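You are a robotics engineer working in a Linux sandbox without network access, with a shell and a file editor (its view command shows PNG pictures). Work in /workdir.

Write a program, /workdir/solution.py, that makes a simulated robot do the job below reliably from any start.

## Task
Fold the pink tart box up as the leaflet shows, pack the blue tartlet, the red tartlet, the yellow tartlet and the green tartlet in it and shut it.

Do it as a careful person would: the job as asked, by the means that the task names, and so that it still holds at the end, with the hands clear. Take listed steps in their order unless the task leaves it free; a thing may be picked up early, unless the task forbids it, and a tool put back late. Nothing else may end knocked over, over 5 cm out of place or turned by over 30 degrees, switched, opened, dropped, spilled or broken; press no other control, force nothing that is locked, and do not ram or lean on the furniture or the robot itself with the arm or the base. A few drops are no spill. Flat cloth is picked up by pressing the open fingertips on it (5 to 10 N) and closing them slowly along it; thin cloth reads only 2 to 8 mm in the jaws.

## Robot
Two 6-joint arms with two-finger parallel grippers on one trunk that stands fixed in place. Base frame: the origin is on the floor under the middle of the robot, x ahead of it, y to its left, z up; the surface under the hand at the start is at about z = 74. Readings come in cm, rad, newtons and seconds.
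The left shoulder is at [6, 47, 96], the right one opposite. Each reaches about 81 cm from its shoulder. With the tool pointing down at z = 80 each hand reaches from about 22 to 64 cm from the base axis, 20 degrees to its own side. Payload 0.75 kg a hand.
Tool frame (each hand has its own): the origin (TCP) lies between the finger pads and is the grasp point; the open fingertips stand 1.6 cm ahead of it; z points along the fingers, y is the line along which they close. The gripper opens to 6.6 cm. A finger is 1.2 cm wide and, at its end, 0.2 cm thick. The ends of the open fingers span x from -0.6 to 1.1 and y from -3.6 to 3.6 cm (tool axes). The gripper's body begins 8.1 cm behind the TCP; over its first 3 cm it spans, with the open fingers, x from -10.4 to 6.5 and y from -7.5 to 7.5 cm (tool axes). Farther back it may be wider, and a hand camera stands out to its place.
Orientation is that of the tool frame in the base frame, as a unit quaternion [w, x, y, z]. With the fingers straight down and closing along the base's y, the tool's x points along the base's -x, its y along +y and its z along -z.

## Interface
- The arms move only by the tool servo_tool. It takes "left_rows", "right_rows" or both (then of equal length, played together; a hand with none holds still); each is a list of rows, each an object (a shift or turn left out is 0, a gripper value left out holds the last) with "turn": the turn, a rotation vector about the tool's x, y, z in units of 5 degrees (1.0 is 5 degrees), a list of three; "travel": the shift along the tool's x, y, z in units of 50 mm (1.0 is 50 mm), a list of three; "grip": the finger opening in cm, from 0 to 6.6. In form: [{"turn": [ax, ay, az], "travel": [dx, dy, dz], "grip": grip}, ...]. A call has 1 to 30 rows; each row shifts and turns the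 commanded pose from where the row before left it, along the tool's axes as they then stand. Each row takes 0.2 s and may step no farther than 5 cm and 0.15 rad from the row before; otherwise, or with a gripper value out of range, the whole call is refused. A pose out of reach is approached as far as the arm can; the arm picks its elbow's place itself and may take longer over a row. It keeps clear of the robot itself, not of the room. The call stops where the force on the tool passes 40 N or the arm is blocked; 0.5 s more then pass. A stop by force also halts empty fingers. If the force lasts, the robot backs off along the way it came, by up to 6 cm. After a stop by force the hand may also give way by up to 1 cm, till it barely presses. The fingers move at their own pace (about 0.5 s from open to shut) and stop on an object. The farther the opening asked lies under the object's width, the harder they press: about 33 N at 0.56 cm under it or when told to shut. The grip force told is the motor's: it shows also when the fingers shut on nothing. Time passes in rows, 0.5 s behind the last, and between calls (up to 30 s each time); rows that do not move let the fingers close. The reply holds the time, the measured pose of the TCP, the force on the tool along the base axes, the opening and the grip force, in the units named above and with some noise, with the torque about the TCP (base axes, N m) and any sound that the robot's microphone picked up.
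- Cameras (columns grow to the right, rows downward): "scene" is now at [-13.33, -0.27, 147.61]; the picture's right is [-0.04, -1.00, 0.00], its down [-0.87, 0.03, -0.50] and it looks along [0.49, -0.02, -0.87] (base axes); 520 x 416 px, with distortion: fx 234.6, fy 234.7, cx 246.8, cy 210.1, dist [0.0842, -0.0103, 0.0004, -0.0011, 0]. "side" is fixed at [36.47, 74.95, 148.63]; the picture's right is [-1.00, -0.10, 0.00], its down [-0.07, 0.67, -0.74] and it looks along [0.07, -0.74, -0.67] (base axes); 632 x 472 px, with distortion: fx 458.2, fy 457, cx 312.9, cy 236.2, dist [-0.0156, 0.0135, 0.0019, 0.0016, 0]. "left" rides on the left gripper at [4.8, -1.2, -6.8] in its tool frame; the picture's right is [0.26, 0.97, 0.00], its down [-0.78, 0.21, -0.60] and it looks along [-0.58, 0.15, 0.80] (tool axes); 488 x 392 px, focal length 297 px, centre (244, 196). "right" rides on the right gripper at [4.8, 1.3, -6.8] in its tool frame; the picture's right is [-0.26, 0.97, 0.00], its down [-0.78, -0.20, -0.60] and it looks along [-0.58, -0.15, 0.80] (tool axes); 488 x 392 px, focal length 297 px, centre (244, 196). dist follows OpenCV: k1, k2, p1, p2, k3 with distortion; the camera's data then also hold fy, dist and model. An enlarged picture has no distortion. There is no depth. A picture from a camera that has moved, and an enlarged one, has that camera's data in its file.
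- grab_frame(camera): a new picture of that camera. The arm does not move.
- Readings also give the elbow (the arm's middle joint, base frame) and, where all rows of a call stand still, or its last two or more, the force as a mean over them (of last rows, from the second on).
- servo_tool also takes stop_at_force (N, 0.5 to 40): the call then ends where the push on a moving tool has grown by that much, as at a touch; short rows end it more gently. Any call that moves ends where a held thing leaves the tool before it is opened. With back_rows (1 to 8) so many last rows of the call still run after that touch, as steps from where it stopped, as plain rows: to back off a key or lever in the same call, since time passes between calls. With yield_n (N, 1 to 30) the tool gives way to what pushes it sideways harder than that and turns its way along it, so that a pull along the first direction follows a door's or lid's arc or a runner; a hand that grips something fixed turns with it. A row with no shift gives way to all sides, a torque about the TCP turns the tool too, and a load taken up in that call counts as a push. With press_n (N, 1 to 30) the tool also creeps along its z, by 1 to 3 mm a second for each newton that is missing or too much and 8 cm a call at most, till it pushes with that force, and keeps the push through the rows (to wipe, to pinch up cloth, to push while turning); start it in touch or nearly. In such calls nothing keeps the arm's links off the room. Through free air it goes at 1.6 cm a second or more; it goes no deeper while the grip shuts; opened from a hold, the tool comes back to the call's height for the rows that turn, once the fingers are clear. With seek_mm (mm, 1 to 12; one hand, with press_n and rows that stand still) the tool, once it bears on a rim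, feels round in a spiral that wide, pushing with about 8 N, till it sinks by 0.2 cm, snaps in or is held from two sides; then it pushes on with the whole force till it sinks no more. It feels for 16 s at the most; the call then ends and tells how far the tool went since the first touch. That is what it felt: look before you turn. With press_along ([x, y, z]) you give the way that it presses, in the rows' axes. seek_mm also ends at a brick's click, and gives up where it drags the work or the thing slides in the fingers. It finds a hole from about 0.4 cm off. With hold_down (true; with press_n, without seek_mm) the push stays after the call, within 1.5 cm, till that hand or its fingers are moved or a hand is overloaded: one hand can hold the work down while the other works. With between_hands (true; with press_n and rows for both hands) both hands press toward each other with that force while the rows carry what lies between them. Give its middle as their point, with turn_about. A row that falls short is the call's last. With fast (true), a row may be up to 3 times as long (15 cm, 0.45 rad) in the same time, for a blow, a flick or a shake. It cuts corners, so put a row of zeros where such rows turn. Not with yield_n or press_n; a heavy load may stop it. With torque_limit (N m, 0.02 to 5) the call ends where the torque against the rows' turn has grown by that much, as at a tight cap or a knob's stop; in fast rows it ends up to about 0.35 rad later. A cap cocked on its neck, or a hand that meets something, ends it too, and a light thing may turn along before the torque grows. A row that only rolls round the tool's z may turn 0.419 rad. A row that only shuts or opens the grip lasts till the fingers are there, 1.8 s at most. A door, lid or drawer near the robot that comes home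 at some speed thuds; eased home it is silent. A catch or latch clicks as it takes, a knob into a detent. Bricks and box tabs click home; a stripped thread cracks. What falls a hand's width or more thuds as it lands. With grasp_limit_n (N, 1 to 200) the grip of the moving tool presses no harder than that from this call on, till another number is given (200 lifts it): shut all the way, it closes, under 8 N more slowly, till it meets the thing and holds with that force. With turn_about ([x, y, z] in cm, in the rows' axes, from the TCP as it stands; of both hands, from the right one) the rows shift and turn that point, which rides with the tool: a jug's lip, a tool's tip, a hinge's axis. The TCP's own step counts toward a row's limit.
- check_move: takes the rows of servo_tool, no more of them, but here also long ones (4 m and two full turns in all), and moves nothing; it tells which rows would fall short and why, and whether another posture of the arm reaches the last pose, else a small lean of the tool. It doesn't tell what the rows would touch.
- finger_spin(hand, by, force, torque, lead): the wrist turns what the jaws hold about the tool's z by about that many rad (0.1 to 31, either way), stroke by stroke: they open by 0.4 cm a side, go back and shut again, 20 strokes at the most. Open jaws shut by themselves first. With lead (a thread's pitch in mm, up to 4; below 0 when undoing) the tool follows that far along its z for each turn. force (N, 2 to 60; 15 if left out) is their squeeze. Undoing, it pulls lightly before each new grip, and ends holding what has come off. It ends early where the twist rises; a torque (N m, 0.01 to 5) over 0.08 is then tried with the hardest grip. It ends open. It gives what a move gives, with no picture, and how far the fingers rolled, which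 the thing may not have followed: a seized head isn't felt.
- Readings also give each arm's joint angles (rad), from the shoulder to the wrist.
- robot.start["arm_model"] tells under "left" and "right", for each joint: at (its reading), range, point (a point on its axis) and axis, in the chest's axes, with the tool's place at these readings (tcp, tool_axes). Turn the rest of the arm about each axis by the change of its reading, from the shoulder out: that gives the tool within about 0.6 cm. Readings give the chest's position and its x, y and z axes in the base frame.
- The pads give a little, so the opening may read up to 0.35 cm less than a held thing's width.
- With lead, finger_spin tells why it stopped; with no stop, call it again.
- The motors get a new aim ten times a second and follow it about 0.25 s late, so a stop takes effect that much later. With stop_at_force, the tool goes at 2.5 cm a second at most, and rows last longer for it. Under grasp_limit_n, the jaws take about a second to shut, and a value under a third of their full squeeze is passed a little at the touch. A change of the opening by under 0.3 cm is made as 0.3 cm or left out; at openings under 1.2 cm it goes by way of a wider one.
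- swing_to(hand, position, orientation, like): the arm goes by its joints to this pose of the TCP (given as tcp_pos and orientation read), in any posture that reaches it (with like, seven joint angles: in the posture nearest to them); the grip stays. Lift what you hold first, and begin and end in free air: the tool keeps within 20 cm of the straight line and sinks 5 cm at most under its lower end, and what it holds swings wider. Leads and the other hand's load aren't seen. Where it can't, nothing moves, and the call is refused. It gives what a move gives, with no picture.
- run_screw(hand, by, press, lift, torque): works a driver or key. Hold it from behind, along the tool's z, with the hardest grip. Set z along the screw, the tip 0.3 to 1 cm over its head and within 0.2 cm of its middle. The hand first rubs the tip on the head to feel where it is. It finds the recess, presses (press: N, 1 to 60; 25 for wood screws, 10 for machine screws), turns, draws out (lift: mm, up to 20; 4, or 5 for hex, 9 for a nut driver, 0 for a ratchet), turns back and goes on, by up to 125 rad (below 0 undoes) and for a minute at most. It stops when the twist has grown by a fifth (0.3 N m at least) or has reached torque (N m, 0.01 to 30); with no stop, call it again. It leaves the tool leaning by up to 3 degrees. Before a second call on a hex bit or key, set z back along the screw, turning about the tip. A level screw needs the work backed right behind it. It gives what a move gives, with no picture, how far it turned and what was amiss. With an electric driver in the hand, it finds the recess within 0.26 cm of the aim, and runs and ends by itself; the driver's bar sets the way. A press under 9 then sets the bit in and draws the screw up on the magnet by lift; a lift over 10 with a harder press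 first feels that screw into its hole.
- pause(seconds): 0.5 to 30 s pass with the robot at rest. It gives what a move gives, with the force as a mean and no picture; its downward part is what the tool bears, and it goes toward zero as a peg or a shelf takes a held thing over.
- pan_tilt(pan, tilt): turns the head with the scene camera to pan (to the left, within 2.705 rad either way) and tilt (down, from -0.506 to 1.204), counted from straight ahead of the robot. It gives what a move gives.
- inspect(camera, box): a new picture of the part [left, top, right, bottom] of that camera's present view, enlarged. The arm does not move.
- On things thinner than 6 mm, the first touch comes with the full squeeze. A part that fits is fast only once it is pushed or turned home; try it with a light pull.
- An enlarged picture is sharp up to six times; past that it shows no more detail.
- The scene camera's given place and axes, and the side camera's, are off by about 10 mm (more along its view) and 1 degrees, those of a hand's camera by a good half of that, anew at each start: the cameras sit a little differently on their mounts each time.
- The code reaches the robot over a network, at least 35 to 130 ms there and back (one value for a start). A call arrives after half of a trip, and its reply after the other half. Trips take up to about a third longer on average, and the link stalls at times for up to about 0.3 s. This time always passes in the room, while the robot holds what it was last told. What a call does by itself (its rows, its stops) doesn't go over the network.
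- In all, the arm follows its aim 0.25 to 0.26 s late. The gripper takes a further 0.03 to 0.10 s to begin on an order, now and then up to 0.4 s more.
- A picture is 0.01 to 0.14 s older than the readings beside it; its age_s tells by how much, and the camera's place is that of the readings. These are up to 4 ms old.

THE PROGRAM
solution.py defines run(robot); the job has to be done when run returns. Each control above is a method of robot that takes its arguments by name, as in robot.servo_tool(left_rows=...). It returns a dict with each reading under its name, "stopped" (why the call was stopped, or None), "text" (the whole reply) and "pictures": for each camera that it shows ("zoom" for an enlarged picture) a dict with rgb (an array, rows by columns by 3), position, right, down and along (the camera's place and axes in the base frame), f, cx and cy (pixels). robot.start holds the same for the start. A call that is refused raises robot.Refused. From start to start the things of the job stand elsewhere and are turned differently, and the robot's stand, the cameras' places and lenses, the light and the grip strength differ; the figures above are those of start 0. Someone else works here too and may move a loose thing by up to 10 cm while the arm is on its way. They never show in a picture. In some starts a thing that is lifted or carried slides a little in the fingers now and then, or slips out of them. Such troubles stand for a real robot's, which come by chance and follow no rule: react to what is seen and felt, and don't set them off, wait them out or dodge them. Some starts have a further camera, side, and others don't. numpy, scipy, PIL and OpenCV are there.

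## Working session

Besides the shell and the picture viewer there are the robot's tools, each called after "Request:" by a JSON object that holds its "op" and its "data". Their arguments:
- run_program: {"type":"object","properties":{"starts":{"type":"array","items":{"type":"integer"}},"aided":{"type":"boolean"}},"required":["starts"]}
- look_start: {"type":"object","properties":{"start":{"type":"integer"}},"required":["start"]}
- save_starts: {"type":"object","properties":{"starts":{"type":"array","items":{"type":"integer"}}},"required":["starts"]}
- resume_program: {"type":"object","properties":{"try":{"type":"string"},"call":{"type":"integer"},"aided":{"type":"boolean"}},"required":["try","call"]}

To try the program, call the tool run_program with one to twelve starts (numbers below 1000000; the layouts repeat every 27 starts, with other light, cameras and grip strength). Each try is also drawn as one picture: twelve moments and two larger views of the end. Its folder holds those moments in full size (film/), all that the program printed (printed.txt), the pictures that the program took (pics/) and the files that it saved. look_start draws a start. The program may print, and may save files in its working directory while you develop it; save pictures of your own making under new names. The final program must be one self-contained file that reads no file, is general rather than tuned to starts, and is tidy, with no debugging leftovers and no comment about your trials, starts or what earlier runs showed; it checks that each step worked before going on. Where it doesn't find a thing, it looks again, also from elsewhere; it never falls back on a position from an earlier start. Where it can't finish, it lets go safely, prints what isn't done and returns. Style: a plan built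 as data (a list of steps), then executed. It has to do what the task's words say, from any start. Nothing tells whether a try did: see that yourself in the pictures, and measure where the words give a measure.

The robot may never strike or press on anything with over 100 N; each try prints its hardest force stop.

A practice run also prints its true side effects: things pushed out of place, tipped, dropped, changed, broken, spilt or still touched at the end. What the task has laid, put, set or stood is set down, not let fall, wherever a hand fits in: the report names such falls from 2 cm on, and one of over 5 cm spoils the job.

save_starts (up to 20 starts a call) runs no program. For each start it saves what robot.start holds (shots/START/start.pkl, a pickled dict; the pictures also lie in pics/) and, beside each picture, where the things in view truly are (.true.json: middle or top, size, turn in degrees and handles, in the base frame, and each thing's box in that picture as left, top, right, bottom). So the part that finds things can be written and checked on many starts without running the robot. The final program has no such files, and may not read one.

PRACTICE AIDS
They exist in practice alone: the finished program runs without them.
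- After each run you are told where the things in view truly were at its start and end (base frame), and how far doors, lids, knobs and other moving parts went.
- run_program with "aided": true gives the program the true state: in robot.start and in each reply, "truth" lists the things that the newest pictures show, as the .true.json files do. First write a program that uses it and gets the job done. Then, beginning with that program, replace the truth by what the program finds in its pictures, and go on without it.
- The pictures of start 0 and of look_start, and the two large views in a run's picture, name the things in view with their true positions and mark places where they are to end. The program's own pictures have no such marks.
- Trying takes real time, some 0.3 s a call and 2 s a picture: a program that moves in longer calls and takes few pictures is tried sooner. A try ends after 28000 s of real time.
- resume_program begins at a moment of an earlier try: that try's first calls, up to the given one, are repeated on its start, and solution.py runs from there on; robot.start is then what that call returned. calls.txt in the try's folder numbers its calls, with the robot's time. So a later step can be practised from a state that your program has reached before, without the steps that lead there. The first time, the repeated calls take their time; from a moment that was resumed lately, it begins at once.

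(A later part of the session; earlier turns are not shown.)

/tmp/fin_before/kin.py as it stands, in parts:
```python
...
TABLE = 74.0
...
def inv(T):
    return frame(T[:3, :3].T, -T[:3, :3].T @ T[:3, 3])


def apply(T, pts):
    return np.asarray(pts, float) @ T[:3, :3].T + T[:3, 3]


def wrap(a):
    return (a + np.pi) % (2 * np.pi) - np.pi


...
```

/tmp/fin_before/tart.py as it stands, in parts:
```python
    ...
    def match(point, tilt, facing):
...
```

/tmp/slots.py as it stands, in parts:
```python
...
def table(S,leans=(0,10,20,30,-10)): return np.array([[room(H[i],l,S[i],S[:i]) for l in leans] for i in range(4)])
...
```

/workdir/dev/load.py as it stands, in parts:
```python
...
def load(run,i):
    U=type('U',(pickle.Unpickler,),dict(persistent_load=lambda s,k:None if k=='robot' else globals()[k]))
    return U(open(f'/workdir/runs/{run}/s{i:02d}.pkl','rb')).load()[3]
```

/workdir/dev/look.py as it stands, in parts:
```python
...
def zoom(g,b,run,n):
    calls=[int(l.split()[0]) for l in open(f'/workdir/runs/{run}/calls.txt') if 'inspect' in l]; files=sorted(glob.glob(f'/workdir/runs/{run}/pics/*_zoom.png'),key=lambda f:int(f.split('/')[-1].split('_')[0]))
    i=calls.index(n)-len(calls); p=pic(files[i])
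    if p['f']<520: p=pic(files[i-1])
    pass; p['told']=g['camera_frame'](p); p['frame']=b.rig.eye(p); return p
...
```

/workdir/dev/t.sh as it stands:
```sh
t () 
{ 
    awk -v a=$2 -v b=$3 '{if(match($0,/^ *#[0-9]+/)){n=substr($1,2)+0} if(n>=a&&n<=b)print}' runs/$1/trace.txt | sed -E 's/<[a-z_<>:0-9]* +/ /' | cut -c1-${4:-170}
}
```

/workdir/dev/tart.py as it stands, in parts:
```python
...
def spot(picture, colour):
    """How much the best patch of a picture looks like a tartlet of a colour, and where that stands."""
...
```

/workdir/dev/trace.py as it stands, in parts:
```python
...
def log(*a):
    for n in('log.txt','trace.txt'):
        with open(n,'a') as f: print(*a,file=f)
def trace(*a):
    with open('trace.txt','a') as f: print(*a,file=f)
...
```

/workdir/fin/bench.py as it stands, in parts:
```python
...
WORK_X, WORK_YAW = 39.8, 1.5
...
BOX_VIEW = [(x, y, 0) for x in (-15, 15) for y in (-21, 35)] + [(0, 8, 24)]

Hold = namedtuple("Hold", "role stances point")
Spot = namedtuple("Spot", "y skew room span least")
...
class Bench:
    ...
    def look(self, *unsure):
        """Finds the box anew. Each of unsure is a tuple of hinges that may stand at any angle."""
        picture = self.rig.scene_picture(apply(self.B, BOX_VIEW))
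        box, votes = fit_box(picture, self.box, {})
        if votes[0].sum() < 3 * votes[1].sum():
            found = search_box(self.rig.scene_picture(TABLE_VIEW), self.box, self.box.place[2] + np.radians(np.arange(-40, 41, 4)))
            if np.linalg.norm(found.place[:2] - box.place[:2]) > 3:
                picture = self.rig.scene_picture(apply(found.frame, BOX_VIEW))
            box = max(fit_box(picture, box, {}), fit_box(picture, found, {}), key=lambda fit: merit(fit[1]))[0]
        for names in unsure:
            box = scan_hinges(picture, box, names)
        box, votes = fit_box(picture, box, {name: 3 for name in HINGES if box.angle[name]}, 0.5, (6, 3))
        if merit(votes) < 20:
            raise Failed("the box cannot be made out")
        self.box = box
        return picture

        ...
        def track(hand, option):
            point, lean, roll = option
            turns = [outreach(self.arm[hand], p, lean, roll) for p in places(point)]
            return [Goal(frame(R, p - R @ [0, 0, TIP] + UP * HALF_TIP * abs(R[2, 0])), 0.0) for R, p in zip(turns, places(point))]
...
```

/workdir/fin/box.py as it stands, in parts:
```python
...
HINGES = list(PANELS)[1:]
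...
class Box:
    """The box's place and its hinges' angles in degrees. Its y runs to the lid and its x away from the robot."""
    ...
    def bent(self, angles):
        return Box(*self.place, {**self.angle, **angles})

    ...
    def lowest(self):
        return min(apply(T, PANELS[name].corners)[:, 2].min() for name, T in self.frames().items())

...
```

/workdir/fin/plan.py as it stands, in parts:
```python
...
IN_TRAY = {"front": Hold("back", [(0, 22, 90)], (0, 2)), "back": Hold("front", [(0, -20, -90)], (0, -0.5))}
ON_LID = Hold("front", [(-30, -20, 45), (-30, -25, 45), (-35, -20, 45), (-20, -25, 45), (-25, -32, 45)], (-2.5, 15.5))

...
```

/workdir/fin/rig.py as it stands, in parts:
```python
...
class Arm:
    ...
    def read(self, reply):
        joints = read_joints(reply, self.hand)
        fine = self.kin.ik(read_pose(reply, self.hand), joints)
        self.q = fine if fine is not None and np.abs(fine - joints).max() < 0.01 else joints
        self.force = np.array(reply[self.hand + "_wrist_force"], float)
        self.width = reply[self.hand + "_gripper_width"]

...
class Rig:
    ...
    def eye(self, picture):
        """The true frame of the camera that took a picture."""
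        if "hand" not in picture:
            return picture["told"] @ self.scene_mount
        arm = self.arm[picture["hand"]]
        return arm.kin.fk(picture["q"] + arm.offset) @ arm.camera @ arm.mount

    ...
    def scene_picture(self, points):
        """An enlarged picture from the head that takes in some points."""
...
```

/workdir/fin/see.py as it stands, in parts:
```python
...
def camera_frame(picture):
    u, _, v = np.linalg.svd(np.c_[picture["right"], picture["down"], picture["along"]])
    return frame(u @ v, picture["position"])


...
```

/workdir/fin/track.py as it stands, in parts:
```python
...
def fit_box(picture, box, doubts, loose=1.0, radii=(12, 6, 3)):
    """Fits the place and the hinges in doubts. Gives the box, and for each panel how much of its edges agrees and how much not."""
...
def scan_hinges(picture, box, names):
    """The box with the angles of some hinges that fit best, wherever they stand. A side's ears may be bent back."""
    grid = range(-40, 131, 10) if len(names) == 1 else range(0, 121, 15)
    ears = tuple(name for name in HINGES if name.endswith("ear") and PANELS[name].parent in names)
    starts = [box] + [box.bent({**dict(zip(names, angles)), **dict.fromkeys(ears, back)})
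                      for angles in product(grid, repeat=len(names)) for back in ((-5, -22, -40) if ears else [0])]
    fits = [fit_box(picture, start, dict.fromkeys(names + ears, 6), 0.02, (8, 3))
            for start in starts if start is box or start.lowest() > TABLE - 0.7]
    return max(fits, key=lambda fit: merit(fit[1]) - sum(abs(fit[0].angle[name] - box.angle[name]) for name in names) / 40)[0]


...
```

```bash
cd /workdir; . dev/t.sh; t 065_start348 424 453 160; ls runs/065_start348/pics | awk -F_ '$1>=424 && $1<=456'
```

```text
#425 look 39.9,-1.3,363.6 v118/10 err 0.62,0.17,0.6  WRONG bw=-11(2) lid=12(3) 0.2s
   choose (32, (0, 25, 90), array([-7.7 , 23.5 ,  0.14])) [ 0.9  3.7  7.6  8.3  0.9  1.9  4.2 26.1]
#426 travel:966 L -10.1,23.6,10.3 e-0.3,0.5,-0.3 g6.10 P0 F6 | fw=96 
#427 hover:993 L -9.8,23.4,1.4 e0.1,0.3,0.1 g6.10 P0 F3 |  
#428 settle:731 L -9.8,23.3,1.2 e0.1,0.2,-0.1 g6.10 P0 F5 |  
#429 pry:1141 L -9.9,23.4,0.2 e-0.8,0.3,-0.1 g6.17 P6 F25 | box=39.3,-1.6,3 t5 
#430 pry:1143 L -9.8,23.3,0.2 e-0.7,0.2,-0.1 g6.31 P8 F34 |  
#431 pry:1146 L -9.8,23.3,0.4 e-0.7,0.2,-0.2 g6.23 P8 F18 | nw=4 
#432 pry:1146 L -9.7,23.4,0.7 e-0.6,0.3,-0.2 g6.17 P8 F21 | nw=13 
#433 pry:1146 L -9.2,23.4,1.8 e-0.5,0.3,-0.2 g5.87 P8 F24 | nw=40 
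#434 pry:1147 |  
#435 pry:1149 L -9.1,22.9,2.3 e0.2,-0.2,0.3 g6.25 P1 F9 | nw=20 
#436 pry:1150 L -9.5,22.9,1.0 e0.4,-0.2,0.6 g6.26 P0 F6 | nw=6 
#437 look 39.9,-1.4,363.5 v83/13 err 0.60,0.24,0.5  WRONG bw=-12(2) lid=13(3) flap=32(28) 0.3s
#438 crease:1201 L -9.1,23.3,0.4 e-0.3,0.3,-0.1 g5.54 P0 F12 | nw=0 
#439 crease:1202 L -1.8,23.6,0.9 e-0.2,0.5,-0.6 g5.52 P3 F8 | nw=9 
#440 insist:1012 |  
#441 insist:1016 L -1.7,23.6,0.9 e-0.1,0.5,-0.6 g5.52 P0 F5 |  
#442 insist:1012 |  
#443 insist:1016 L -2.0,23.3,1.0 e-0.4,0.2,-0.5 g5.52 P3 F2 |  
#444 insist:1012 |  
#445 insist:1016 L -2.2,23.1,1.0 e-0.6,0.0,-0.5 g5.52 P6 F3 |  
#446 insist:1012 |  
#447 insist:1016 L -2.2,22.8,1.1 e-0.6,-0.3,-0.4 g5.52 P9 F2 |  
#448 crease:1205 L -6.3,23.1,5.3 e0.2,-0.0,0.6 g5.52 P0 F8 |  
#449 rise:951 L -6.7,23.4,12.9 e-0.3,0.3,0.3 g5.52 P0 F5 |  
#451 look 39.9,-1.4,363.6 v74/37 err 0.61,0.23,0.6 nw=96 WRONG bw=-10(2) lid=11(3) nw=96(9) 0.8s
15 #424 t931 ease the near wing  nw=96(9) 39.9,-1.4,364 
428_zoom.json
428_zoom.png
435_zoom.json
435_zoom.png
437_zoom.json
437_zoom.png
440_zoom.json
440_zoom.png
444_zoom.json
444_zoom.png
446_zoom.json
446_zoom.png
447_zoom.json
447_zoom.png
```

```bash
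cd /workdir; for r in 325 331 335 337 341 348 339 344 346; do echo "== $r"; grep -E "slide|raise_back:13(79|80|85|86)|stopped" runs/065_start$r/trace.txt | awk '/raise_back:1379/ && !s {s=1; print last} /slide/{last=$0} s&&n<6&&!/slide/&&!/stopped/&&!/FAILED/{print; n++}' | sed -E 's/<[a-z_<>:0-9]* +/ /' | cut -c1-130; done
```

```text
== 325
#294 slide:1081 R -0.1,2.5,0.4 e-0.4,0.3,-0.0 g0.00 P14 F16 | box=39.5,-1.6,0 
#323 raise_back:1379 L 0.7,30.7,0.4 e0.3,0.5,0.1 g5.50 P0 F11 | flap=22 
#324 raise_back:1380 L 0.0,30.1,2.0 e-0.3,0.1,-0.2 g1.60 P0 F3 | flap=35 
#325 raise_back:1385 L -0.2,29.8,2.1 e0.0,0.0,0.0 g0.24 P0 F1 | flap=55 lid=3 box=39.1,-1.6,-1 
#364 raise_back:1379 L 1.0,30.5,0.5 e0.6,0.3,0.1 g5.39 P0 F11 |  
#365 raise_back:1380 L 0.6,29.9,2.2 e0.3,-0.0,-0.0 g1.60 P0 F3 | flap=41 lid=2 
#366 raise_back:1385 L 0.5,29.8,2.3 e0.0,0.0,0.0 g0.27 P0 F2 | flap=54 lid=3 box=39.4,-1.1,0 
== 331
#337 slide:1081 L -0.8,2.3,0.5 e-0.4,0.5,0.1 g0.00 P14 F17 | box=39.6,1.7,177 
#350 raise_back:1379 R 0.9,30.8,0.6 e0.5,0.6,0.2 g5.60 P0 F18 | flap=15 
#351 raise_back:1380 R 0.5,29.8,2.5 e0.2,-0.2,0.2 g1.62 P0 F4 | flap=35 box=39.7,2.0,177 
#352 raise_back:1385 R 0.5,29.5,2.6 e0.0,0.0,0.0 g0.23 P0 F2 | flap=53 wt=83 lid=4 fbe=91 box=39.5,1.8,177 
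#380 raise_back:1379 R 0.8,30.2,0.6 e0.5,-0.0,0.3 g5.45 P0 F9 | flap=30 
#381 raise_back:1380 R 0.4,29.9,2.4 e0.1,-0.0,0.1 g1.65 P0 F2 | flap=45 
#382 raise_back:1385 R 0.3,29.8,2.5 e-0.1,-0.5,0.2 g0.49 P0 F10 | flap=49 
== 335
#305 slide:1081 L -0.0,1.9,0.2 e-0.3,0.0,-0.2 g0.00 P14 F18 | box=39.8,2.0,178 
#318 raise_back:1379 R 0.5,30.8,0.6 e0.2,0.6,0.3 g5.51 P0 F24 | flap=19 
#319 raise_back:1380 R 0.2,29.9,2.1 e-0.2,-0.1,-0.1 g1.63 P0 F2 | flap=33 lid=4 box=39.9,2.2,178 
#320 raise_back:1385 R -0.1,29.7,2.2 e0.0,0.0,0.0 g0.26 P0 F0 | flap=54 lid=3 fbe=91 box=39.4,2.0,179 
#349 raise_back:1379 R 0.6,30.9,0.6 e0.2,0.7,0.3 g5.59 P0 F26 |  
#350 raise_back:1380 R 0.4,29.9,1.9 e0.0,-0.1,-0.3 g1.60 P0 F3 | flap=42 lid=2 
#351 raise_back:1385 R 0.2,29.6,2.1 e-0.2,-0.7,-0.2 g0.26 P0 F9 | flap=54 box=39.9,2.0,180 
== 337
#352 slide:1081 R -0.4,2.5,0.4 e-0.3,0.2,-0.0 g0.00 P14 F18 | box=39.3,-2.5,2 
#366 raise_back:1379 L 0.6,30.7,0.6 e0.2,0.5,0.2 g5.56 P0 F22 | flap=18 box=39.3,-2.6,2 
#367 raise_back:1380 L 0.1,29.7,2.3 e-0.3,-0.3,0.1 g1.64 P0 F2 | flap=32 lid=4 box=39.3,-2.7,2 
#368 raise_back:1385 L -0.3,29.5,2.3 e0.0,0.0,0.0 g0.31 P0 F1 | flap=53 box=38.8,-2.5,1 
#396 raise_back:1379 L 0.9,30.4,0.6 e0.5,0.2,0.3 g5.62 P0 F14 |  
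#397 raise_back:1380 L 0.7,30.0,2.3 e0.4,0.0,0.0 g1.66 P0 F3 | flap=43 lid=2 
#398 raise_back:1385 L 0.5,29.8,2.3 e0.1,-0.5,0.0 g0.34 P0 F10 | flap=52 fbe=91 box=39.7,-2.4,1 
== 341
#373 slide:1081 R -0.2,2.0,0.2 e-0.5,-0.2,-0.3 g0.00 P14 F17 | box=39.3,-2.3,2 
#387 raise_back:1379 L 0.9,30.8,0.6 e0.5,0.6,0.3 g5.64 P0 F17 | box=39.4,-2.5,1 
#388 raise_back:1380 L -0.0,29.8,2.3 e-0.3,-0.2,0.0 g1.67 P0 F4 | flap=33 lid=4 box=39.4,-2.6,2 
#389 raise_back:1385 L -0.4,29.6,2.3 e0.0,0.0,0.0 g0.47 P0 F0 | flap=49 box=39.3,-2.4,2 
#416 raise_back:1379 L 0.7,30.4,0.5 e0.3,0.2,0.2 g5.52 P0 F8 |  
#417 raise_back:1380 L 0.4,29.8,2.3 e0.1,-0.2,0.0 g1.64 P0 F3 | flap=43 lid=3 
#418 raise_back:1385 L 0.1,29.6,2.4 e-0.3,-0.7,0.1 g0.28 P0 F12 | flap=53 box=39.4,-2.8,1 
== 348
#319 slide:1081 R 0.6,1.9,0.5 e0.1,-0.1,0.0 g0.00 P14 F23 | box=39.8,-2.0,0 
#332 raise_back:1379 L 0.9,31.1,0.4 e0.6,0.8,0.1 g5.62 P0 F22 | flap=11 
#333 raise_back:1380 L 0.4,29.6,2.1 e0.1,-0.4,-0.1 g1.67 P0 F3 | flap=36 lid=4 box=39.9,-2.1,0 
#334 raise_back:1385 L -0.0,29.5,2.0 e0.0,0.0,0.0 g0.32 P0 F0 | flap=52 lid=3 box=39.8,-1.9,0 
#375 raise_back:1379 L 0.5,31.1,0.3 e0.1,0.9,0.0 g5.52 P0 F24 |  
#376 raise_back:1380 L 0.4,30.0,2.1 e0.1,0.0,-0.1 g1.62 P0 F3 | flap=44 lid=2 
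#377 raise_back:1385 L 0.0,29.8,2.2 e-0.4,-0.6,-0.1 g0.28 P0 F10 | flap=55 box=39.3,-1.4,1 
== 339
#312 slide:1081 R -0.8,2.1,0.4 e-0.3,0.1,-0.1 g0.00 P14 F22 | nbe=91 box=39.3,-1.4,1 
#325 raise_back:1379 L 0.9,30.9,0.5 e0.5,0.7,0.2 g5.65 P0 F15 | flap=16 
#326 raise_back:1380 L 0.7,30.0,2.3 e0.4,0.0,0.1 g1.65 P0 F3 | flap=33 lid=4 box=39.4,-1.5,0 
#327 raise_back:1385 L 0.5,29.6,2.5 e0.1,-0.7,0.2 g0.38 P0 F13 | flap=50 lid=3 
#328 raise_back:1386 L 0.3,0.5,20.6 e-0.1,0.0,-0.8 g0.32 P0 F19 | flap=-33 bw=90 box=39.2,-1.1,0 
== 344
#366 slide:1081 R 0.1,2.1,0.6 e-0.1,0.3,0.2 g0.00 P14 F18 | nbe=91 box=38.4,-2.0,1 
#381 raise_back:1379 L 0.4,30.9,0.4 e0.1,0.7,0.1 g5.45 P0 F19 | flap=18 
#382 raise_back:1380 L 0.3,29.6,2.4 e0.0,-0.3,0.1 g1.61 P0 F2 | flap=33 lid=4 box=38.4,-2.1,1 
#383 raise_back:1385 L -0.1,29.5,2.3 e-0.5,-0.8,0.1 g0.44 P0 F8 | flap=49 wt=79 lid=3 box=38.3,-2.0,1 
#384 raise_back:1386 L 0.1,0.8,21.2 e-0.3,0.3,-0.2 g0.38 P0 F16 | flap=-30 bw=90 box=38.2,-1.8,1 
== 346
#306 slide:1081 R 0.1,2.5,0.4 e-0.3,0.2,-0.1 g0.00 P14 F19 | box=39.8,-1.5,0 
#318 raise_back:1379 L 1.0,30.9,0.6 e0.7,0.7,0.3 g5.58 P0 F23 | flap=13 box=39.8,-1.7,0 
#319 raise_back:1380 L 0.6,29.8,2.3 e0.3,-0.2,0.1 g1.59 P0 F3 | flap=34 lid=4 
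#320 raise_back:1385 L 0.2,29.7,2.4 e-0.2,-0.7,0.1 g0.42 P0 F9 | flap=51 lid=3 box=39.8,-1.6,0 
#321 raise_back:1386 L 0.2,0.3,21.6 e-0.1,-0.2,0.2 g0.39 P0 F18 | flap=-32 bw=90 box=39.8,-1.5,-1 
```

```bash
cd /workdir; cat fin/box.py; grep -n "Box(" fin/*.py | grep -v "^fin/box.py" | cut -c1-170; grep -hoE "box=[-0-9.,]+ t[0-9]+" runs/065_*/trace.txt | awk '{print $2}' | sort | uniq -c
```

```text
CARD = 0.28
MID = CARD / 2
WING = [(7.7, 14.5), (8.7, 14.65), (9.9, 15.5), (11.3, 17.3), (12.55, 19.7), (12.55, 26.55), (7.7, 28.45)]
EAR = [(8.35, 7.82), (13.7, 7.82), (13.7, 11.7), (12.7, 13.7), (8.35, 13.7)]
HALF = ([(0, -19.87), (2.8, -19.87), (2.9, -20.19), (6.0, -20.19), (6.15, -19.87), (7.7, -19.87), (7.7, -13.86), (8.16, -13.86),
         (8.35, -13.7), (12.7, -13.7), (13.7, -11.7), (13.7, -7.82), (13.87, -7.82), (13.87, 7.82), (13.7, 7.82), (13.7, 11.7),
         (12.7, 13.7), (8.35, 13.7), (8.16, 13.86), (7.7, 13.86)] + WING + [(7.7, 29.16), (7.2, 29.16), (6.1, 33.95), (0, 33.95)])
OUTLINE = np.array(HALF + [(-x, y) for x, y in HALF[-2:0:-1]])
WAYS = {"far": 1, "near": -1}
ENDS = {"front": -1, "back": 1}


def along_outline(polygon, step=0.5):
    """Points along an anticlockwise polygon, and the outward normals there."""
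    points, normals = [], []
    for a, b in zip(polygon, np.roll(polygon, -1, 0)):
        length = np.linalg.norm(b - a)
        if length >= 0.8:
            n = int(length / step)
            points += list(a + ((np.arange(n) + 0.5) / n)[:, None] * (b - a))
            normals += [np.array([b[1] - a[1], a[0] - b[0]]) / length] * n
    return tuple(np.c_[v, np.zeros(len(v))] for v in (points, normals))


def band(half, y0, y1):
    return [(-half, y0), (half, y0), (half, y1), (-half, y1)]


class Panel:
    """A piece of the flat blank, hinged to its parent on a line through root, from which it extends along out."""

    def __init__(self, parent, root, out, corners):
        corners = np.array(corners, float)
        if cv2.contourArea(corners.astype("f4"), True) < 0:
            corners = corners[::-1]
        self.parent, self.root, self.out = parent, np.array([*root, MID]), out
        self.corners = np.c_[corners, np.full(len(corners), MID)]
        self.width = ((self.corners - self.root) @ out).max()
        self.rim, self.rim_out = along_outline(corners, 0.6)
        normals = np.cross(np.roll(self.corners, -1, 0) - self.corners, UP)
        self.normals = np.r_[[UP, -UP], normals].astype("f4")
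        self.levels = np.r_[CARD, 0, (normals * self.corners).sum(1)].astype("f4")


PANELS = {"base": Panel(None, (0, 0), Y, band(8.16, -8.16, 8.16)),
          "front wall": Panel("base", (0, -8.16), -Y, band(8.16, -13.86, -8.16)),
          "wall top": Panel("front wall", (0, -13.86), -Y, band(7.7, -14.53, -13.86)),
          "inner wall": Panel("wall top", (0, -14.53), -Y, band(7.7, -19.87, -14.53)),
          "back wall": Panel("base", (0, 8.16), Y, band(8.16, 8.16, 13.86)),
          "lid": Panel("back wall", (0, 13.86), Y, band(7.7, 13.86, 29.16)),
          "flap": Panel("lid", (0, 29.16), Y, [(-7.2, 29.16), (7.2, 29.16), (6.1, 33.95), (-6.1, 33.95)]),
          **{f"{way} side": Panel("base", (s * 8.16, 0), s * X, np.array(band(2.855, -7.82, 7.82)) + (s * 11.015, 0))
             for way, s in WAYS.items()},
          **{f"{way} {end} ear": Panel(f"{way} side", (0, e * 7.82), e * Y, np.array(EAR) * (s, e))
             for way, s in WAYS.items() for end, e in ENDS.items()},
          **{f"{way} wing": Panel("lid", (s * 7.7, 0), s * X, np.array(WING) * (s, 1)) for way, s in WAYS.items()}}
HINGES = list(PANELS)[1:]


def printed_faces(name):
    """Which faces of a panel are pink: the two large ones and the folds, but not the cut edges."""
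    panel = PANELS[name]
    middles = (panel.corners + np.roll(panel.corners, -1, 0)) / 2
    hinged = [other for other in map(PANELS.get, HINGES) if other is panel or other.parent == name]
    return np.r_[True, True, np.any([np.abs((middles - other.root) @ other.out) < 0.01 for other in hinged], 0)]


PRINTED = {name: printed_faces(name) for name in PANELS}


class Box:
    """The box's place and its hinges' angles in degrees. Its y runs to the lid and its x away from the robot."""

    def __init__(self, x, y, yaw, angle=None):
        self.place = np.array([x, y, yaw], float)
        self.angle = dict(angle or dict.fromkeys(HINGES, 0.0))
        self.frame = frame(rz(yaw) @ np.diag([np.sign(np.cos(yaw)), 1, 1]), [x, y, TABLE])

    def bent(self, angles):
        return Box(*self.place, {**self.angle, **angles})

    def frames(self):
        frames = {"base": self.frame}
        for name in HINGES:
            panel = PANELS[name]
            R = rot(np.array([panel.out[1], -panel.out[0], 0]) * np.radians(self.angle[name]))
            frames[name] = frames[panel.parent] @ frame(R, panel.root - R @ panel.root)
        return frames

    def lowest(self):
        return min(apply(T, PANELS[name].corners)[:, 2].min() for name, T in self.frames().items())

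    def cast(self, eye, rays):
        """For each ray the number of the panel that it meets first (-1 for none), and whether on a printed face."""
        depth, hit, face = np.full(len(rays), np.inf), np.full(len(rays), -1), np.zeros(len(rays), bool)
        for i, (name, T) in enumerate(self.frames().items()):
            panel = PANELS[name]
            slope = (panel.normals @ T[:3, :3].T @ rays.T).astype("f4") + 1e-9
            t = (panel.levels - panel.normals @ apply(inv(T), eye)).astype("f4")[:, None] / slope
            enter = np.where(slope < 0, t, -np.inf)
            first = enter.max(0)
            nearer = (first < np.where(slope > 0, t, np.inf).min(0)) & (first < depth)
            depth[nearer], hit[nearer], face[nearer] = first[nearer], i, PRINTED[name][enter[:, nearer].argmax(0)]
        return hit, face
fin/bench.py:54:        self.box, self.leaflet = Box(WORK_X, 0, 0), None
fin/bench.py:229:            box = Box(x, (spot.y - spot.skew * (WORK_X - x)) * self.sense, yaw, self.box.angle)
fin/bench.py:242:        return [Box(*(self.box.place + np.r_[miss[:2], wrap(miss[2])] * t), self.box.angle) for t in np.linspace(0, 1, n + 1)]
fin/bench.py:289:        self.box = Box(*(self.box.place + way), self.box.angle)
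fin/calib.py:48:        return [Box(*place) for place in self.places + x[30:].reshape(-1, 3) * self.BLANK]
fin/track.py:63:        return Box(*(box.place + x[:3]), {**box.angle, **{name: box.angle[name] + a for name, a in zip(doubts, x[3:])}})
fin/track.py:99:        turned, shape = Box(*box.place[:2], yaw, box.angle), np.zeros((161, 161), "f4")
fin/track.py:106:    return Box(*max(options)[1:], box.angle)
     41 t1
     31 t2
     17 t3
     12 t4
     36 t5
      5 t6
```

```bash
cd /workdir; cat dev/load.py; for r in 339 346 324; do echo "== $r"; a=$(grep -E "^14 #" runs/065_start$r/log.txt | awk '{print substr($2,2)}'); b=$(grep -E "^16 #" runs/065_start$r/log.txt | awk '{print substr($2,2)}'); . dev/t.sh; t 065_start$r $((a-2)) $b 125 | grep -E "look|pry:1141|plant| t[0-9]" | head -22; done
```

```text
"""exec(open('dev/load.py').read()); b=load('058_start7',19): the fin/ code with a snapshot's bench."""
import pickle
exec(''.join(open(f'/workdir/fin/{f}.py').read()+'\n' for f in 'head kin box see track tart rig calib bench fold lid pack plan'.split()))
np.set_printoptions(precision=2,suppress=True,linewidth=200)
def load(run,i):
    U=type('U',(pickle.Unpickler,),dict(persistent_load=lambda s,k:None if k=='robot' else globals()[k]))
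    return U(open(f'/workdir/runs/{run}/s{i:02d}.pkl','rb')).load()[3]
== 339
#335 look 39.4,-1.6,358.8 v189/0 err 0.33,-0.64,-1.2 bw=0 lid=7 flap=29 WRONG nfe=96(90) ffe=94(90) 5.9s
13 #303 t721 k wall and the lid  bw=0(1) lid=7(3) 39.4,-1.6,359 
#337 look 39.4,-1.7,358.9 v187/2 err 0.34,-0.66,-1.1  WRONG nfe=96(90) ffe=94(90) 0.3s
#340 look 39.2,-2.2,358.7 v206/3 err 0.33,-0.61,-1.3  WRONG nfe=96(90) ffe=94(90) 0.3s
#342 hover:993 R -2.4,15.5,1.1 e-0.1,-0.3,-0.5 g0.00 P0 F11 | bw=1 box=38.9,-1.5,0 t1 
#345 look 39.2,-2.1,358.5 v125/4 err 0.32,-0.65,-1.5   0.3s
#346 plant:998 R -2.2,15.7,0.9 e0.1,-0.0,0.3 g0.00 P14 F20 | lid=3 box=38.9,-1.4,0 t4 
#348 look 39.9,-1.8,359.9 v95/11 err 1.00,-0.45,-0.1  WRONG bw=-7(1) lid=8(3) flap=32(28) 0.5s
#352 pry:1141 L 9.3,23.3,0.3 e0.1,-0.0,0.1 g6.21 P6 F7 |  
#354 pry:1146 L 9.4,23.4,0.5 e0.3,0.5,0.1 g5.74 P15 F17 | fw=5 box=39.0,-1.5,0 t4 
#360 look 39.9,-1.9,359.9 v91/8 err 0.87,-0.38,-0.1  WRONG fw=13(18) bw=-7(1) lid=8(3) flap=32(28) 0.2s
#373 look 39.9,-1.9,359.9 v97/6 err 0.87,-0.42,-0.1 fw=101 WRONG bw=-8(1) lid=9(3) 0.9s
14 #336 t803 rease the far wing  fw=101(102) 39.9,-1.9,360 
#375 look 39.8,-2.0,359.8 v97/7 err 0.84,-0.45,-0.2  WRONG bw=-8(1) lid=9(3) 0.2s
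#382 pry:1141 L -9.7,23.0,0.5 e-0.5,-0.1,0.2 g6.26 P6 F26 | nw=-2 
#388 pry:1149 L -9.2,22.9,2.1 e0.2,-0.1,0.1 g6.35 P1 F5 | nw=1 box=39.0,-1.6,0 t4 
#391 look 39.9,-2.0,359.7 v75/8 err 0.90,-0.40,-0.3 nw=0 WRONG bw=-8(1) lid=8(3) flap=33(28) 0.9s
#394 pry:1141 L -9.5,22.9,0.6 e-0.3,-0.2,0.3 g6.47 P6 F23 |  
#403 look 39.9,-2.0,359.7 v73/7 err 0.87,-0.44,-0.3 nw=1 WRONG bw=-8(1) lid=8(2) flap=35(28) 0.8s
#406 pry:1141 L -9.6,22.8,0.5 e-0.4,-0.3,0.2 g6.47 P6 F28 | nw=-1 
#415 look 39.9,-2.1,359.7 v69/6 err 0.86,-0.46,-0.3 nw=-0 WRONG bw=-8(1) lid=8(2) flap=35(28) 0.9s
#423 look 39.1,-1.7,358.9 v203/6 err 0.33,-0.65,-1.1 nw=12 WRONG flap=33(27) nw=12(1) nfe=97(90) ffe=94(90) 1.6s
== 346
#328 look 39.8,-1.8,-1.4 v205/2 err -0.04,-0.29,-0.4 bw=-0 lid=5 flap=31 WRONG nfe=95(90) ffe=96(90) 5.6s
13 #294 t678 k wall and the lid  bw=-0(1) lid=5(3) 39.8,-1.8,-1 
#330 look 39.8,-1.8,-1.4 v205/2 err -0.04,-0.31,-0.4  WRONG nfe=95(90) ffe=96(90) 0.3s
#333 look 39.6,-2.1,-1.6 v227/14 err -0.05,-0.22,0.4  WRONG nfe=95(90) ffe=96(90) 0.3s
#336 look 39.5,-2.1,-1.7 v152/10 err -0.06,-0.21,0.3   0.2s
#337 plant:998 R -2.3,16.1,0.8 e0.0,0.3,0.2 g0.00 P14 F22 | bw=1 lid=0 box=39.6,-1.8,-2 t2 
#339 look 39.7,-1.9,-1.9 v142/12 err 0.09,-0.11,0.1  WRONG bw=-4(1) lid=5(0) 0.7s
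#343 pry:1141 L 9.5,23.3,0.5 e0.3,0.0,0.4 g6.15 P6 F11 |  
#347 pry:1146 L 8.9,23.5,1.9 e0.2,1.1,0.1 g5.19 P15 F17 | fw=36 box=39.7,-1.8,-1 t2 
#348 pry:1147 | box=39.7,-1.8,-1 t1 
#351 look 39.8,-2.0,-0.6 v130/12 err 0.14,-0.16,0.4  WRONG bw=-4(1) lid=5(0) 0.3s
#353 crease:1202 L 1.4,23.1,1.5 e-0.2,-0.2,0.1 g5.52 P3 F7 | fw=163 box=39.9,-1.8,0 t1 
#362 look 39.9,-1.9,0.1 v136/9 err 0.04,-0.10,0.1 fw=100 WRONG bw=-4(1) lid=4(0) 0.9s
14 #329 t754 rease the far wing  fw=100(100) 39.9,-1.9,0 
#364 look 40.0,-1.9,0.1 v135/9 err 0.06,-0.11,0.1  WRONG bw=-4(1) lid=4(0) 0.3s
#368 pry:1141 L -9.2,22.3,0.7 e-0.0,-0.8,0.4 g6.24 P6 F25 | box=39.8,-1.8,0 t1 
#370 pry:1146 L -8.7,22.6,0.6 e0.5,-0.5,0.1 g4.74 P7 F6 | box=39.9,-1.8,0 t1 
#374 pry:1149 L -9.1,23.0,2.3 e0.2,-0.1,0.3 g6.36 P1 F8 | box=39.8,-1.8,0 t1 
#377 look 39.9,-2.0,-0.2 v116/10 err 0.15,-0.17,-0.2 nw=-0 WRONG bw=-4(1) 0.9s
#380 pry:1141 L -9.0,22.3,0.8 e0.1,-0.8,0.5 g6.54 P6 F29 |  
#386 pry:1149 L -9.2,22.8,2.3 e0.2,-0.3,0.4 g6.36 P1 F8 | box=39.8,-1.9,0 t1 
#389 look 40.0,-2.0,-0.4 v115/11 err 0.16,-0.08,-0.4 nw=0 WRONG bw=-5(1) 0.9s
== 324
#381 look 39.8,-1.8,358.1 v205/2 err -0.72,-0.43,-0.9 bw=-1 lid=6 flap=33 WRONG iw=92(98) nfe=95(90) 4.6s
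13 #320 t787 k wall and the lid x2 bw=-1(1) lid=6(2) 39.8,-1.8,358 
#383 look 39.8,-1.8,358.0 v205/3 err -0.73,-0.41,-1.0  WRONG iw=92(98) nfe=95(90) 0.3s
#386 look 39.6,-2.2,357.9 v225/4 err -0.78,-0.42,-1.1  WRONG nfe=95(90) iw=92(98) 0.2s
#390 look 39.6,-2.2,357.8 v141/4 err -0.83,-0.41,-1.2  WRONG iw=92(98) 0.3s
#391 plant:998 R -2.2,16.0,1.1 e0.1,0.3,0.5 g0.00 P14 F21 | bw=1 lid=0 box=40.4,-1.7,-1 t2 
#393 look 39.8,-2.0,357.9 v133/3 err -0.58,-0.28,-1.1  WRONG bw=-4(1) lid=4(0) iw=92(98) 0.5s
#399 pry:1141 L 9.3,23.4,0.2 e0.1,0.1,0.1 g6.25 P6 F12 |  
#402 pry:1146 L 9.2,23.5,0.7 e0.1,0.7,0.0 g5.93 P14 F18 | fw=13 bw=1 box=40.5,-1.7,-1 t2 
#403 pry:1146 L 8.8,23.7,1.8 e0.1,1.2,-0.1 g5.45 P14 F15 | fw=38 box=40.6,-1.6,0 t2 
#407 look 40.0,-2.0,359.3 v122/3 err -0.58,-0.36,-0.7  WRONG bw=-4(1) lid=4(0) iw=92(98) 0.3s
#420 look 40.1,-1.9,359.4 v132/1 err -0.54,-0.35,-0.6 fw=100 WRONG bw=-4(1) lid=5(0) iw=92(98) 1.0s
14 #382 t865 rease the far wing  fw=100(100) 40.1,-1.9,359 
#422 look 40.1,-2.0,359.4 v130/0 err -0.55,-0.36,-0.6  WRONG bw=-4(1) lid=4(0) iw=92(98) 0.3s
#425 pry:1141 L -9.5,22.8,0.3 e-0.4,-0.3,0.0 g6.48 P6 F21 |  
#431 pry:1149 L -9.1,23.0,2.4 e0.3,-0.1,0.4 g6.34 P1 F8 | nw=19 box=40.6,-1.7,0 t2 
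#433 look 40.1,-2.0,359.1 v81/2 err -0.50,-0.27,-0.9  WRONG nw=13(19) bw=-4(1) lid=5(0) iw=92(98) 0.2s
#434 crease:1201 L -9.5,22.8,0.4 e-0.7,-0.3,0.0 g5.66 P0 F17 | nw=13 bw=2 box=40.5,-1.8,-1 t2 
#435 crease:1202 L -1.2,23.1,1.8 e0.4,0.0,0.3 g5.55 P3 F10 | nw=155 box=40.3,-2.1,-3 t2 
#443 look 39.7,-2.4,355.6 v109/2 err -0.58,-0.26,-1.4 nw=95 WRONG bw=-4(2) iw=92(98) 1.2s
15 #421 t917 ease the near wing  nw=95(94) 39.7,-2.4,356 
```

```bash
cd /workdir; python3 - <<'E'
import re
def sub(p,a,b,n=1):
    s=open(p).read(); assert s.count(a)==n,(p,a,s.count(a)); open(p,'w').write(s.replace(a,b))
sub('fin/box.py','''    """The box's place and its hinges' angles in degrees. Its y runs to the lid and its x away from the robot."""

    def __init__(self, x, y, yaw, angle=None):
        self.place = np.array([x, y, yaw], float)
''','''    """The box's place, its hinges' angles in degrees, and the panel that lies flat on the table.
    Its y runs to the lid and its x away from the robot."""

    def __init__(self, x, y, yaw, angle=None, flat="base"):
        self.place, self.flat = np.array([x, y, yaw], float), flat
''')
sub('fin/box.py','''        return Box(*self.place, {**self.angle, **angles})

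    def frames(self):
        frames = {"base": self.frame}
''','''        return Box(*self.place, {**self.angle, **angles}, self.flat)

    def moved(self, place):
        return Box(*place, self.angle, self.flat)

    def frames(self):
        frames = {"base": np.eye(4)}
''')
sub('fin/box.py','''        return frames

''','''        laid = self.frame @ inv(frames[self.flat])
        return {name: laid @ T for name, T in frames.items()}

''')
sub('fin/track.py','''Box(*(box.place + x[:3]), {**box.angle, **{name: box.angle[name] + a for name, a in zip(doubts, x[3:])}})''','''box.moved(box.place + x[:3]).bent({name: box.angle[name] + a for name, a in zip(doubts, x[3:])})''')
sub('fin/track.py','Box(*box.place[:2], yaw, box.angle)','box.moved([*box.place[:2], yaw])')
sub('fin/track.py','Box(*max(options)[1:], box.angle)','box.moved(max(options)[1:])')
sub('fin/track.py','start.lowest() > TABLE - 0.7','start.lowest() > min(box.lowest(), TABLE) - 0.7')
sub('fin/bench.py','Box(x, (spot.y - spot.skew * (WORK_X - x)) * self.sense, yaw, self.box.angle)','self.box.moved([x, (spot.y - spot.skew * (WORK_X - x)) * self.sense, yaw])')
sub('fin/bench.py','Box(*(self.box.place + np.r_[miss[:2], wrap(miss[2])] * t), self.box.angle)','self.box.moved(self.box.place + np.r_[miss[:2], wrap(miss[2])] * t)')
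sub('fin/bench.py','Box(*(self.box.place + way), self.box.angle)','self.box.moved(self.box.place + way)')
sub('fin/bench.py','namedtuple("Hold", "role stances point")','namedtuple("Hold", "role stances point panel", defaults=["base"])')
sub('fin/bench.py','''        picture = self.rig.scene_picture(apply(self.B, BOX_VIEW))
        box, votes = fit_box(picture, self.box, {})''','''        self.box.flat = self.holding.panel if self.holding else "base"
        picture = self.rig.scene_picture(apply(self.B, BOX_VIEW))
        box, votes = fit_box(picture, self.box, {})''')
sub('fin/plan.py','(-25, -32, 45)], (-2.5, 15.5))','(-25, -32, 45)], (-2.5, 15.5), "lid")')
E
head -3 runs/065_start339/calls.txt | cut -c1-200; grep -n inspect runs/065_start339/calls.txt | sed -n '60,63p' | cut -c1-200; ls runs/065_start339/pics | tail -4; cat runs/065_start339/pics/$(ls runs/065_start339/pics | grep zoom.json | tail -1); ls dev
```

```text
1 1.1 s pause
2 3.6 s servo_tool
3 6.7 s servo_tool
335:335 721.5 s inspect
337:337 728.7 s inspect
340:340 736.8 s inspect
345:345 746.2 s inspect
718_zoom.json
718_zoom.png
719_zoom.json
719_zoom.png
{"position": [-11.42, -0.73, 150.01], "right": [-0.0787, -0.9969, 0.0], "down": [-0.6915, 0.0546, -0.7203], "along": [0.7181, -0.0567, -0.6936], "f": 700.2, "cx": 329.8, "cy": 66.0, "age_s": 0.036}blank.py
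build.sh
calib.py
dbg.py
dry.py
e1.py
e10.py
e2.py
e3.py
e3b.py
e4.py
e5.py
e6.py
e7.py
e8.py
e9.py
fit0.py
hook
ids.py
kin.py
last.sh
lint.py
load.py
logs.sh
look.py
mk.sh
mkids.py
moves.py
old_shut.txt
peek.py
probe_body.py
prystat.py
raw.py
resume
rig.py
scanset.py
sheet.py
sim.py
slackfit.py
stub.py
t.sh
t_pry.py
t_sync.py
tart.py
trace.py
```

```bash
cd /workdir; cat > dev/replay.py <<'E'
"""replay.py RUN START FROMSTEP TOSTEP: looks of a traced run again with the present tracker (hinge expectations from the truth)."""
import sys,glob,json,re
exec(open('/workdir/dev/load.py').read())
from PIL import Image
run='%s_start%s'%tuple(sys.argv[1:3]); d='/workdir/runs/'+run
insp=[int(l.split()[0]) for l in open(d+'/calls.txt') if 'inspect' in l]; zs=sorted(glob.glob(d+'/pics/*_zoom.png')); assert len(insp)==len(zs),(len(insp),len(zs))
pic=dict(zip(insp,zs)); tr=open(d+'/trace.txt').read().split('\n')
first={int(l.split()[0]):int(l.split()[1][1:]) for l in open(d+'/log.txt') if re.match(r'\d+ #',l)}
def picture(b,n):
    p=json.load(open(pic[n].replace('.png','.json'))); p['rgb']=np.array(Image.open(pic[n]).convert('RGB')); p['told']=camera_frame(p); return dict(p,frame=b.rig.eye(p))
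b=load(run,int(sys.argv[3])); b.box.flat='base'; out=[]; flat='base'
ref=[l for l in tr if ' look ' in l and int(l.split()[0][1:])<first[13]][-6:]
def err(l): return np.array([float(v) for v in re.search(r'err (\S+)',l)[1].split(',')])
ref=np.median([err(l) for l in ref if 'err' in l],0); wing={'far wing':0,'near wing':0}
for l in tr:
    m=re.match(r'#(\d+) ',l)
    if not m or not first[int(sys.argv[3])]<int(m[1])<first[int(sys.argv[4])]: continue
    if ' plant:' in l: flat='lid'
    if ' open_by' in l: flat='base'
    for k,v in re.findall(r' (fw|nw|flap)=(-?\d+)',l.split('|')[1] if '|' in l else ''): wing[{'fw':'far wing','nw':'near wing','flap':'flap'}[k]]=float(v)*(abs(int(v))>2)
    if ' look ' in l and 'err' in l:
        old=np.array([float(v) for v in l.split()[2].split(',')]); true=old-err(l)
        b.box=b.box.bent(wing); b.box.flat=flat; p=picture(b,int(m[1])); box,_=fit_box(p,b.box,{}); box,v=fit_box(p,box,{n:3 for n in HINGES if box.angle[n]},.5,(6,3)); b.box=box
        e=np.r_[box.place[:2],np.degrees(box.place[2])]-true; e[2]=(e[2]+180)%360-180
        def wx(e): return e[0]-np.radians(e[2])*23*b.sense
        out.append('%s%+.2f/%+.2f'%(flat[0],wx(e-ref),wx(err(l)-ref))); last='bw%.0f lid%.0f v%d/%d'%(box.angle['back wall'],box.angle['lid'],*v.sum(1))
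print(sys.argv[2],' '.join(out[:11]),last)
E
for s in 324 325 327 331 335 337 339 341 344 346 348 350; do OMP_NUM_THREADS=1 python3 dev/replay.py 065 $s 14 17 & done 2>&1 | sort; wait
```

```text
324 b+0.09/+0.14 b+0.13/+0.13 b+0.10/+0.12 l+0.25/+0.33 l+0.02/+0.16 l-0.06/+0.16 l-0.07/+0.15 l+0.12/+0.33 l+0.20/+0.45 l+0.20/+0.45 l+0.31/-0.00 bw-1 lid2 v131/0
325 b+0.15/+0.14 b-0.11/-0.12 b+0.01/-0.01 l-0.01/-0.13 l-0.31/+0.09 l-0.06/+0.24 l-0.08/+0.26 l-0.09/+0.25 l+0.04/+0.31 l-0.08/+0.19 l-0.04/+0.20 bw1 lid4 v135/0
327 b+0.14/+0.16 b+0.27/+0.27 b+0.27/+0.26 l+0.01/-0.40 l+0.37/+0.59 l-0.11/+0.38 l-0.11/+0.39 l-0.13/+0.34 l-0.17/+0.30 l-0.13/+0.37 l-0.06/+0.58 bw2 lid3 v130/3
331 b+0.01/+0.04 b+0.15/+0.13 b+0.15/+0.13 l-0.02/-0.02 l-0.17/-0.07 l-0.07/-0.04 l+0.12/+0.20 l+0.15/+0.21 l-0.00/+0.06 l+0.21/+0.36 l+0.27/+0.39 bw-1 lid1 v150/0
335 b-0.22/-0.24 b-0.12/-0.15 b-0.16/-0.18 l+0.17/+0.31 l-0.25/-0.08 l-0.27/-0.12 l-0.24/-0.10 l-0.22/+0.03 l+0.14/+0.26 l+0.15/+0.23 l+0.15/+0.23 bw1 lid1 v146/2
337 b+0.03/+0.05 b+0.08/+0.10 b+0.07/+0.12 l+0.42/+0.42 l+0.25/+0.38 l-0.16/-0.02 l-0.14/-0.01 l-0.09/+0.01 l-0.06/+0.01 l-0.25/-0.16 l-0.15/-0.01 bw1 lid1 v129/0
339 b+0.06/+0.01 b+0.11/+0.08 b+0.16/+0.15 l+0.27/+0.27 l-0.21/+0.14 l-0.23/+0.14 l-0.14/+0.15 l-0.11/+0.25 l-0.11/+0.22 l-0.09/+0.21 b+0.03/-0.00 bw-2 lid2 v145/1
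341 b+0.07/+0.11 b+0.13/+0.16 b+0.13/+0.15 l+0.16/+0.03 l-0.07/+0.17 l+0.10/+0.28 l+0.09/+0.31 l+0.23/+0.47 l+0.06/+0.37 l+0.14/+0.32 l+0.15/+0.31 bw1 lid3 v137/8
344 b+0.23/+0.21 b-0.06/-0.08 b-0.05/-0.09 l-0.03/+0.12 l+0.12/+0.34 l-0.20/-0.00 l-0.22/+0.01 l-0.07/+0.16 l+0.19/+0.48 l+0.06/+0.20 l-0.04/+0.21 bw-0 lid1 v147/5
346 b+0.27/+0.31 b-0.07/-0.02 b+0.06/+0.01 l+0.05/+0.24 l+0.02/+0.17 l+0.04/+0.19 l-0.01/+0.21 l+0.24/+0.42 l+0.18/+0.51 b+0.04/+0.16 b+0.17/+0.19 bw-0 lid1 v142/8
348 b-0.09/-0.10 b+0.05/+0.00 b+0.04/+0.03 l-0.06/+0.05 l+0.04/+0.33 l-0.21/+0.21 l-0.15/+0.21 l-0.12/+0.23 l-0.11/+0.20 l-0.11/+0.21 l+0.05/+0.32 bw-0 lid4 v53/0
350 b-0.21/-0.18 b-0.09/-0.08 b-0.03/+0.02 l+0.06/+0.08 l+0.12/+0.34 l+0.09/+0.38 l+0.10/+0.39 l+0.14/+0.33 l-0.21/-0.08 l-0.13/+0.08 l+0.08/+0.24 bw1 lid3 v141/1
```

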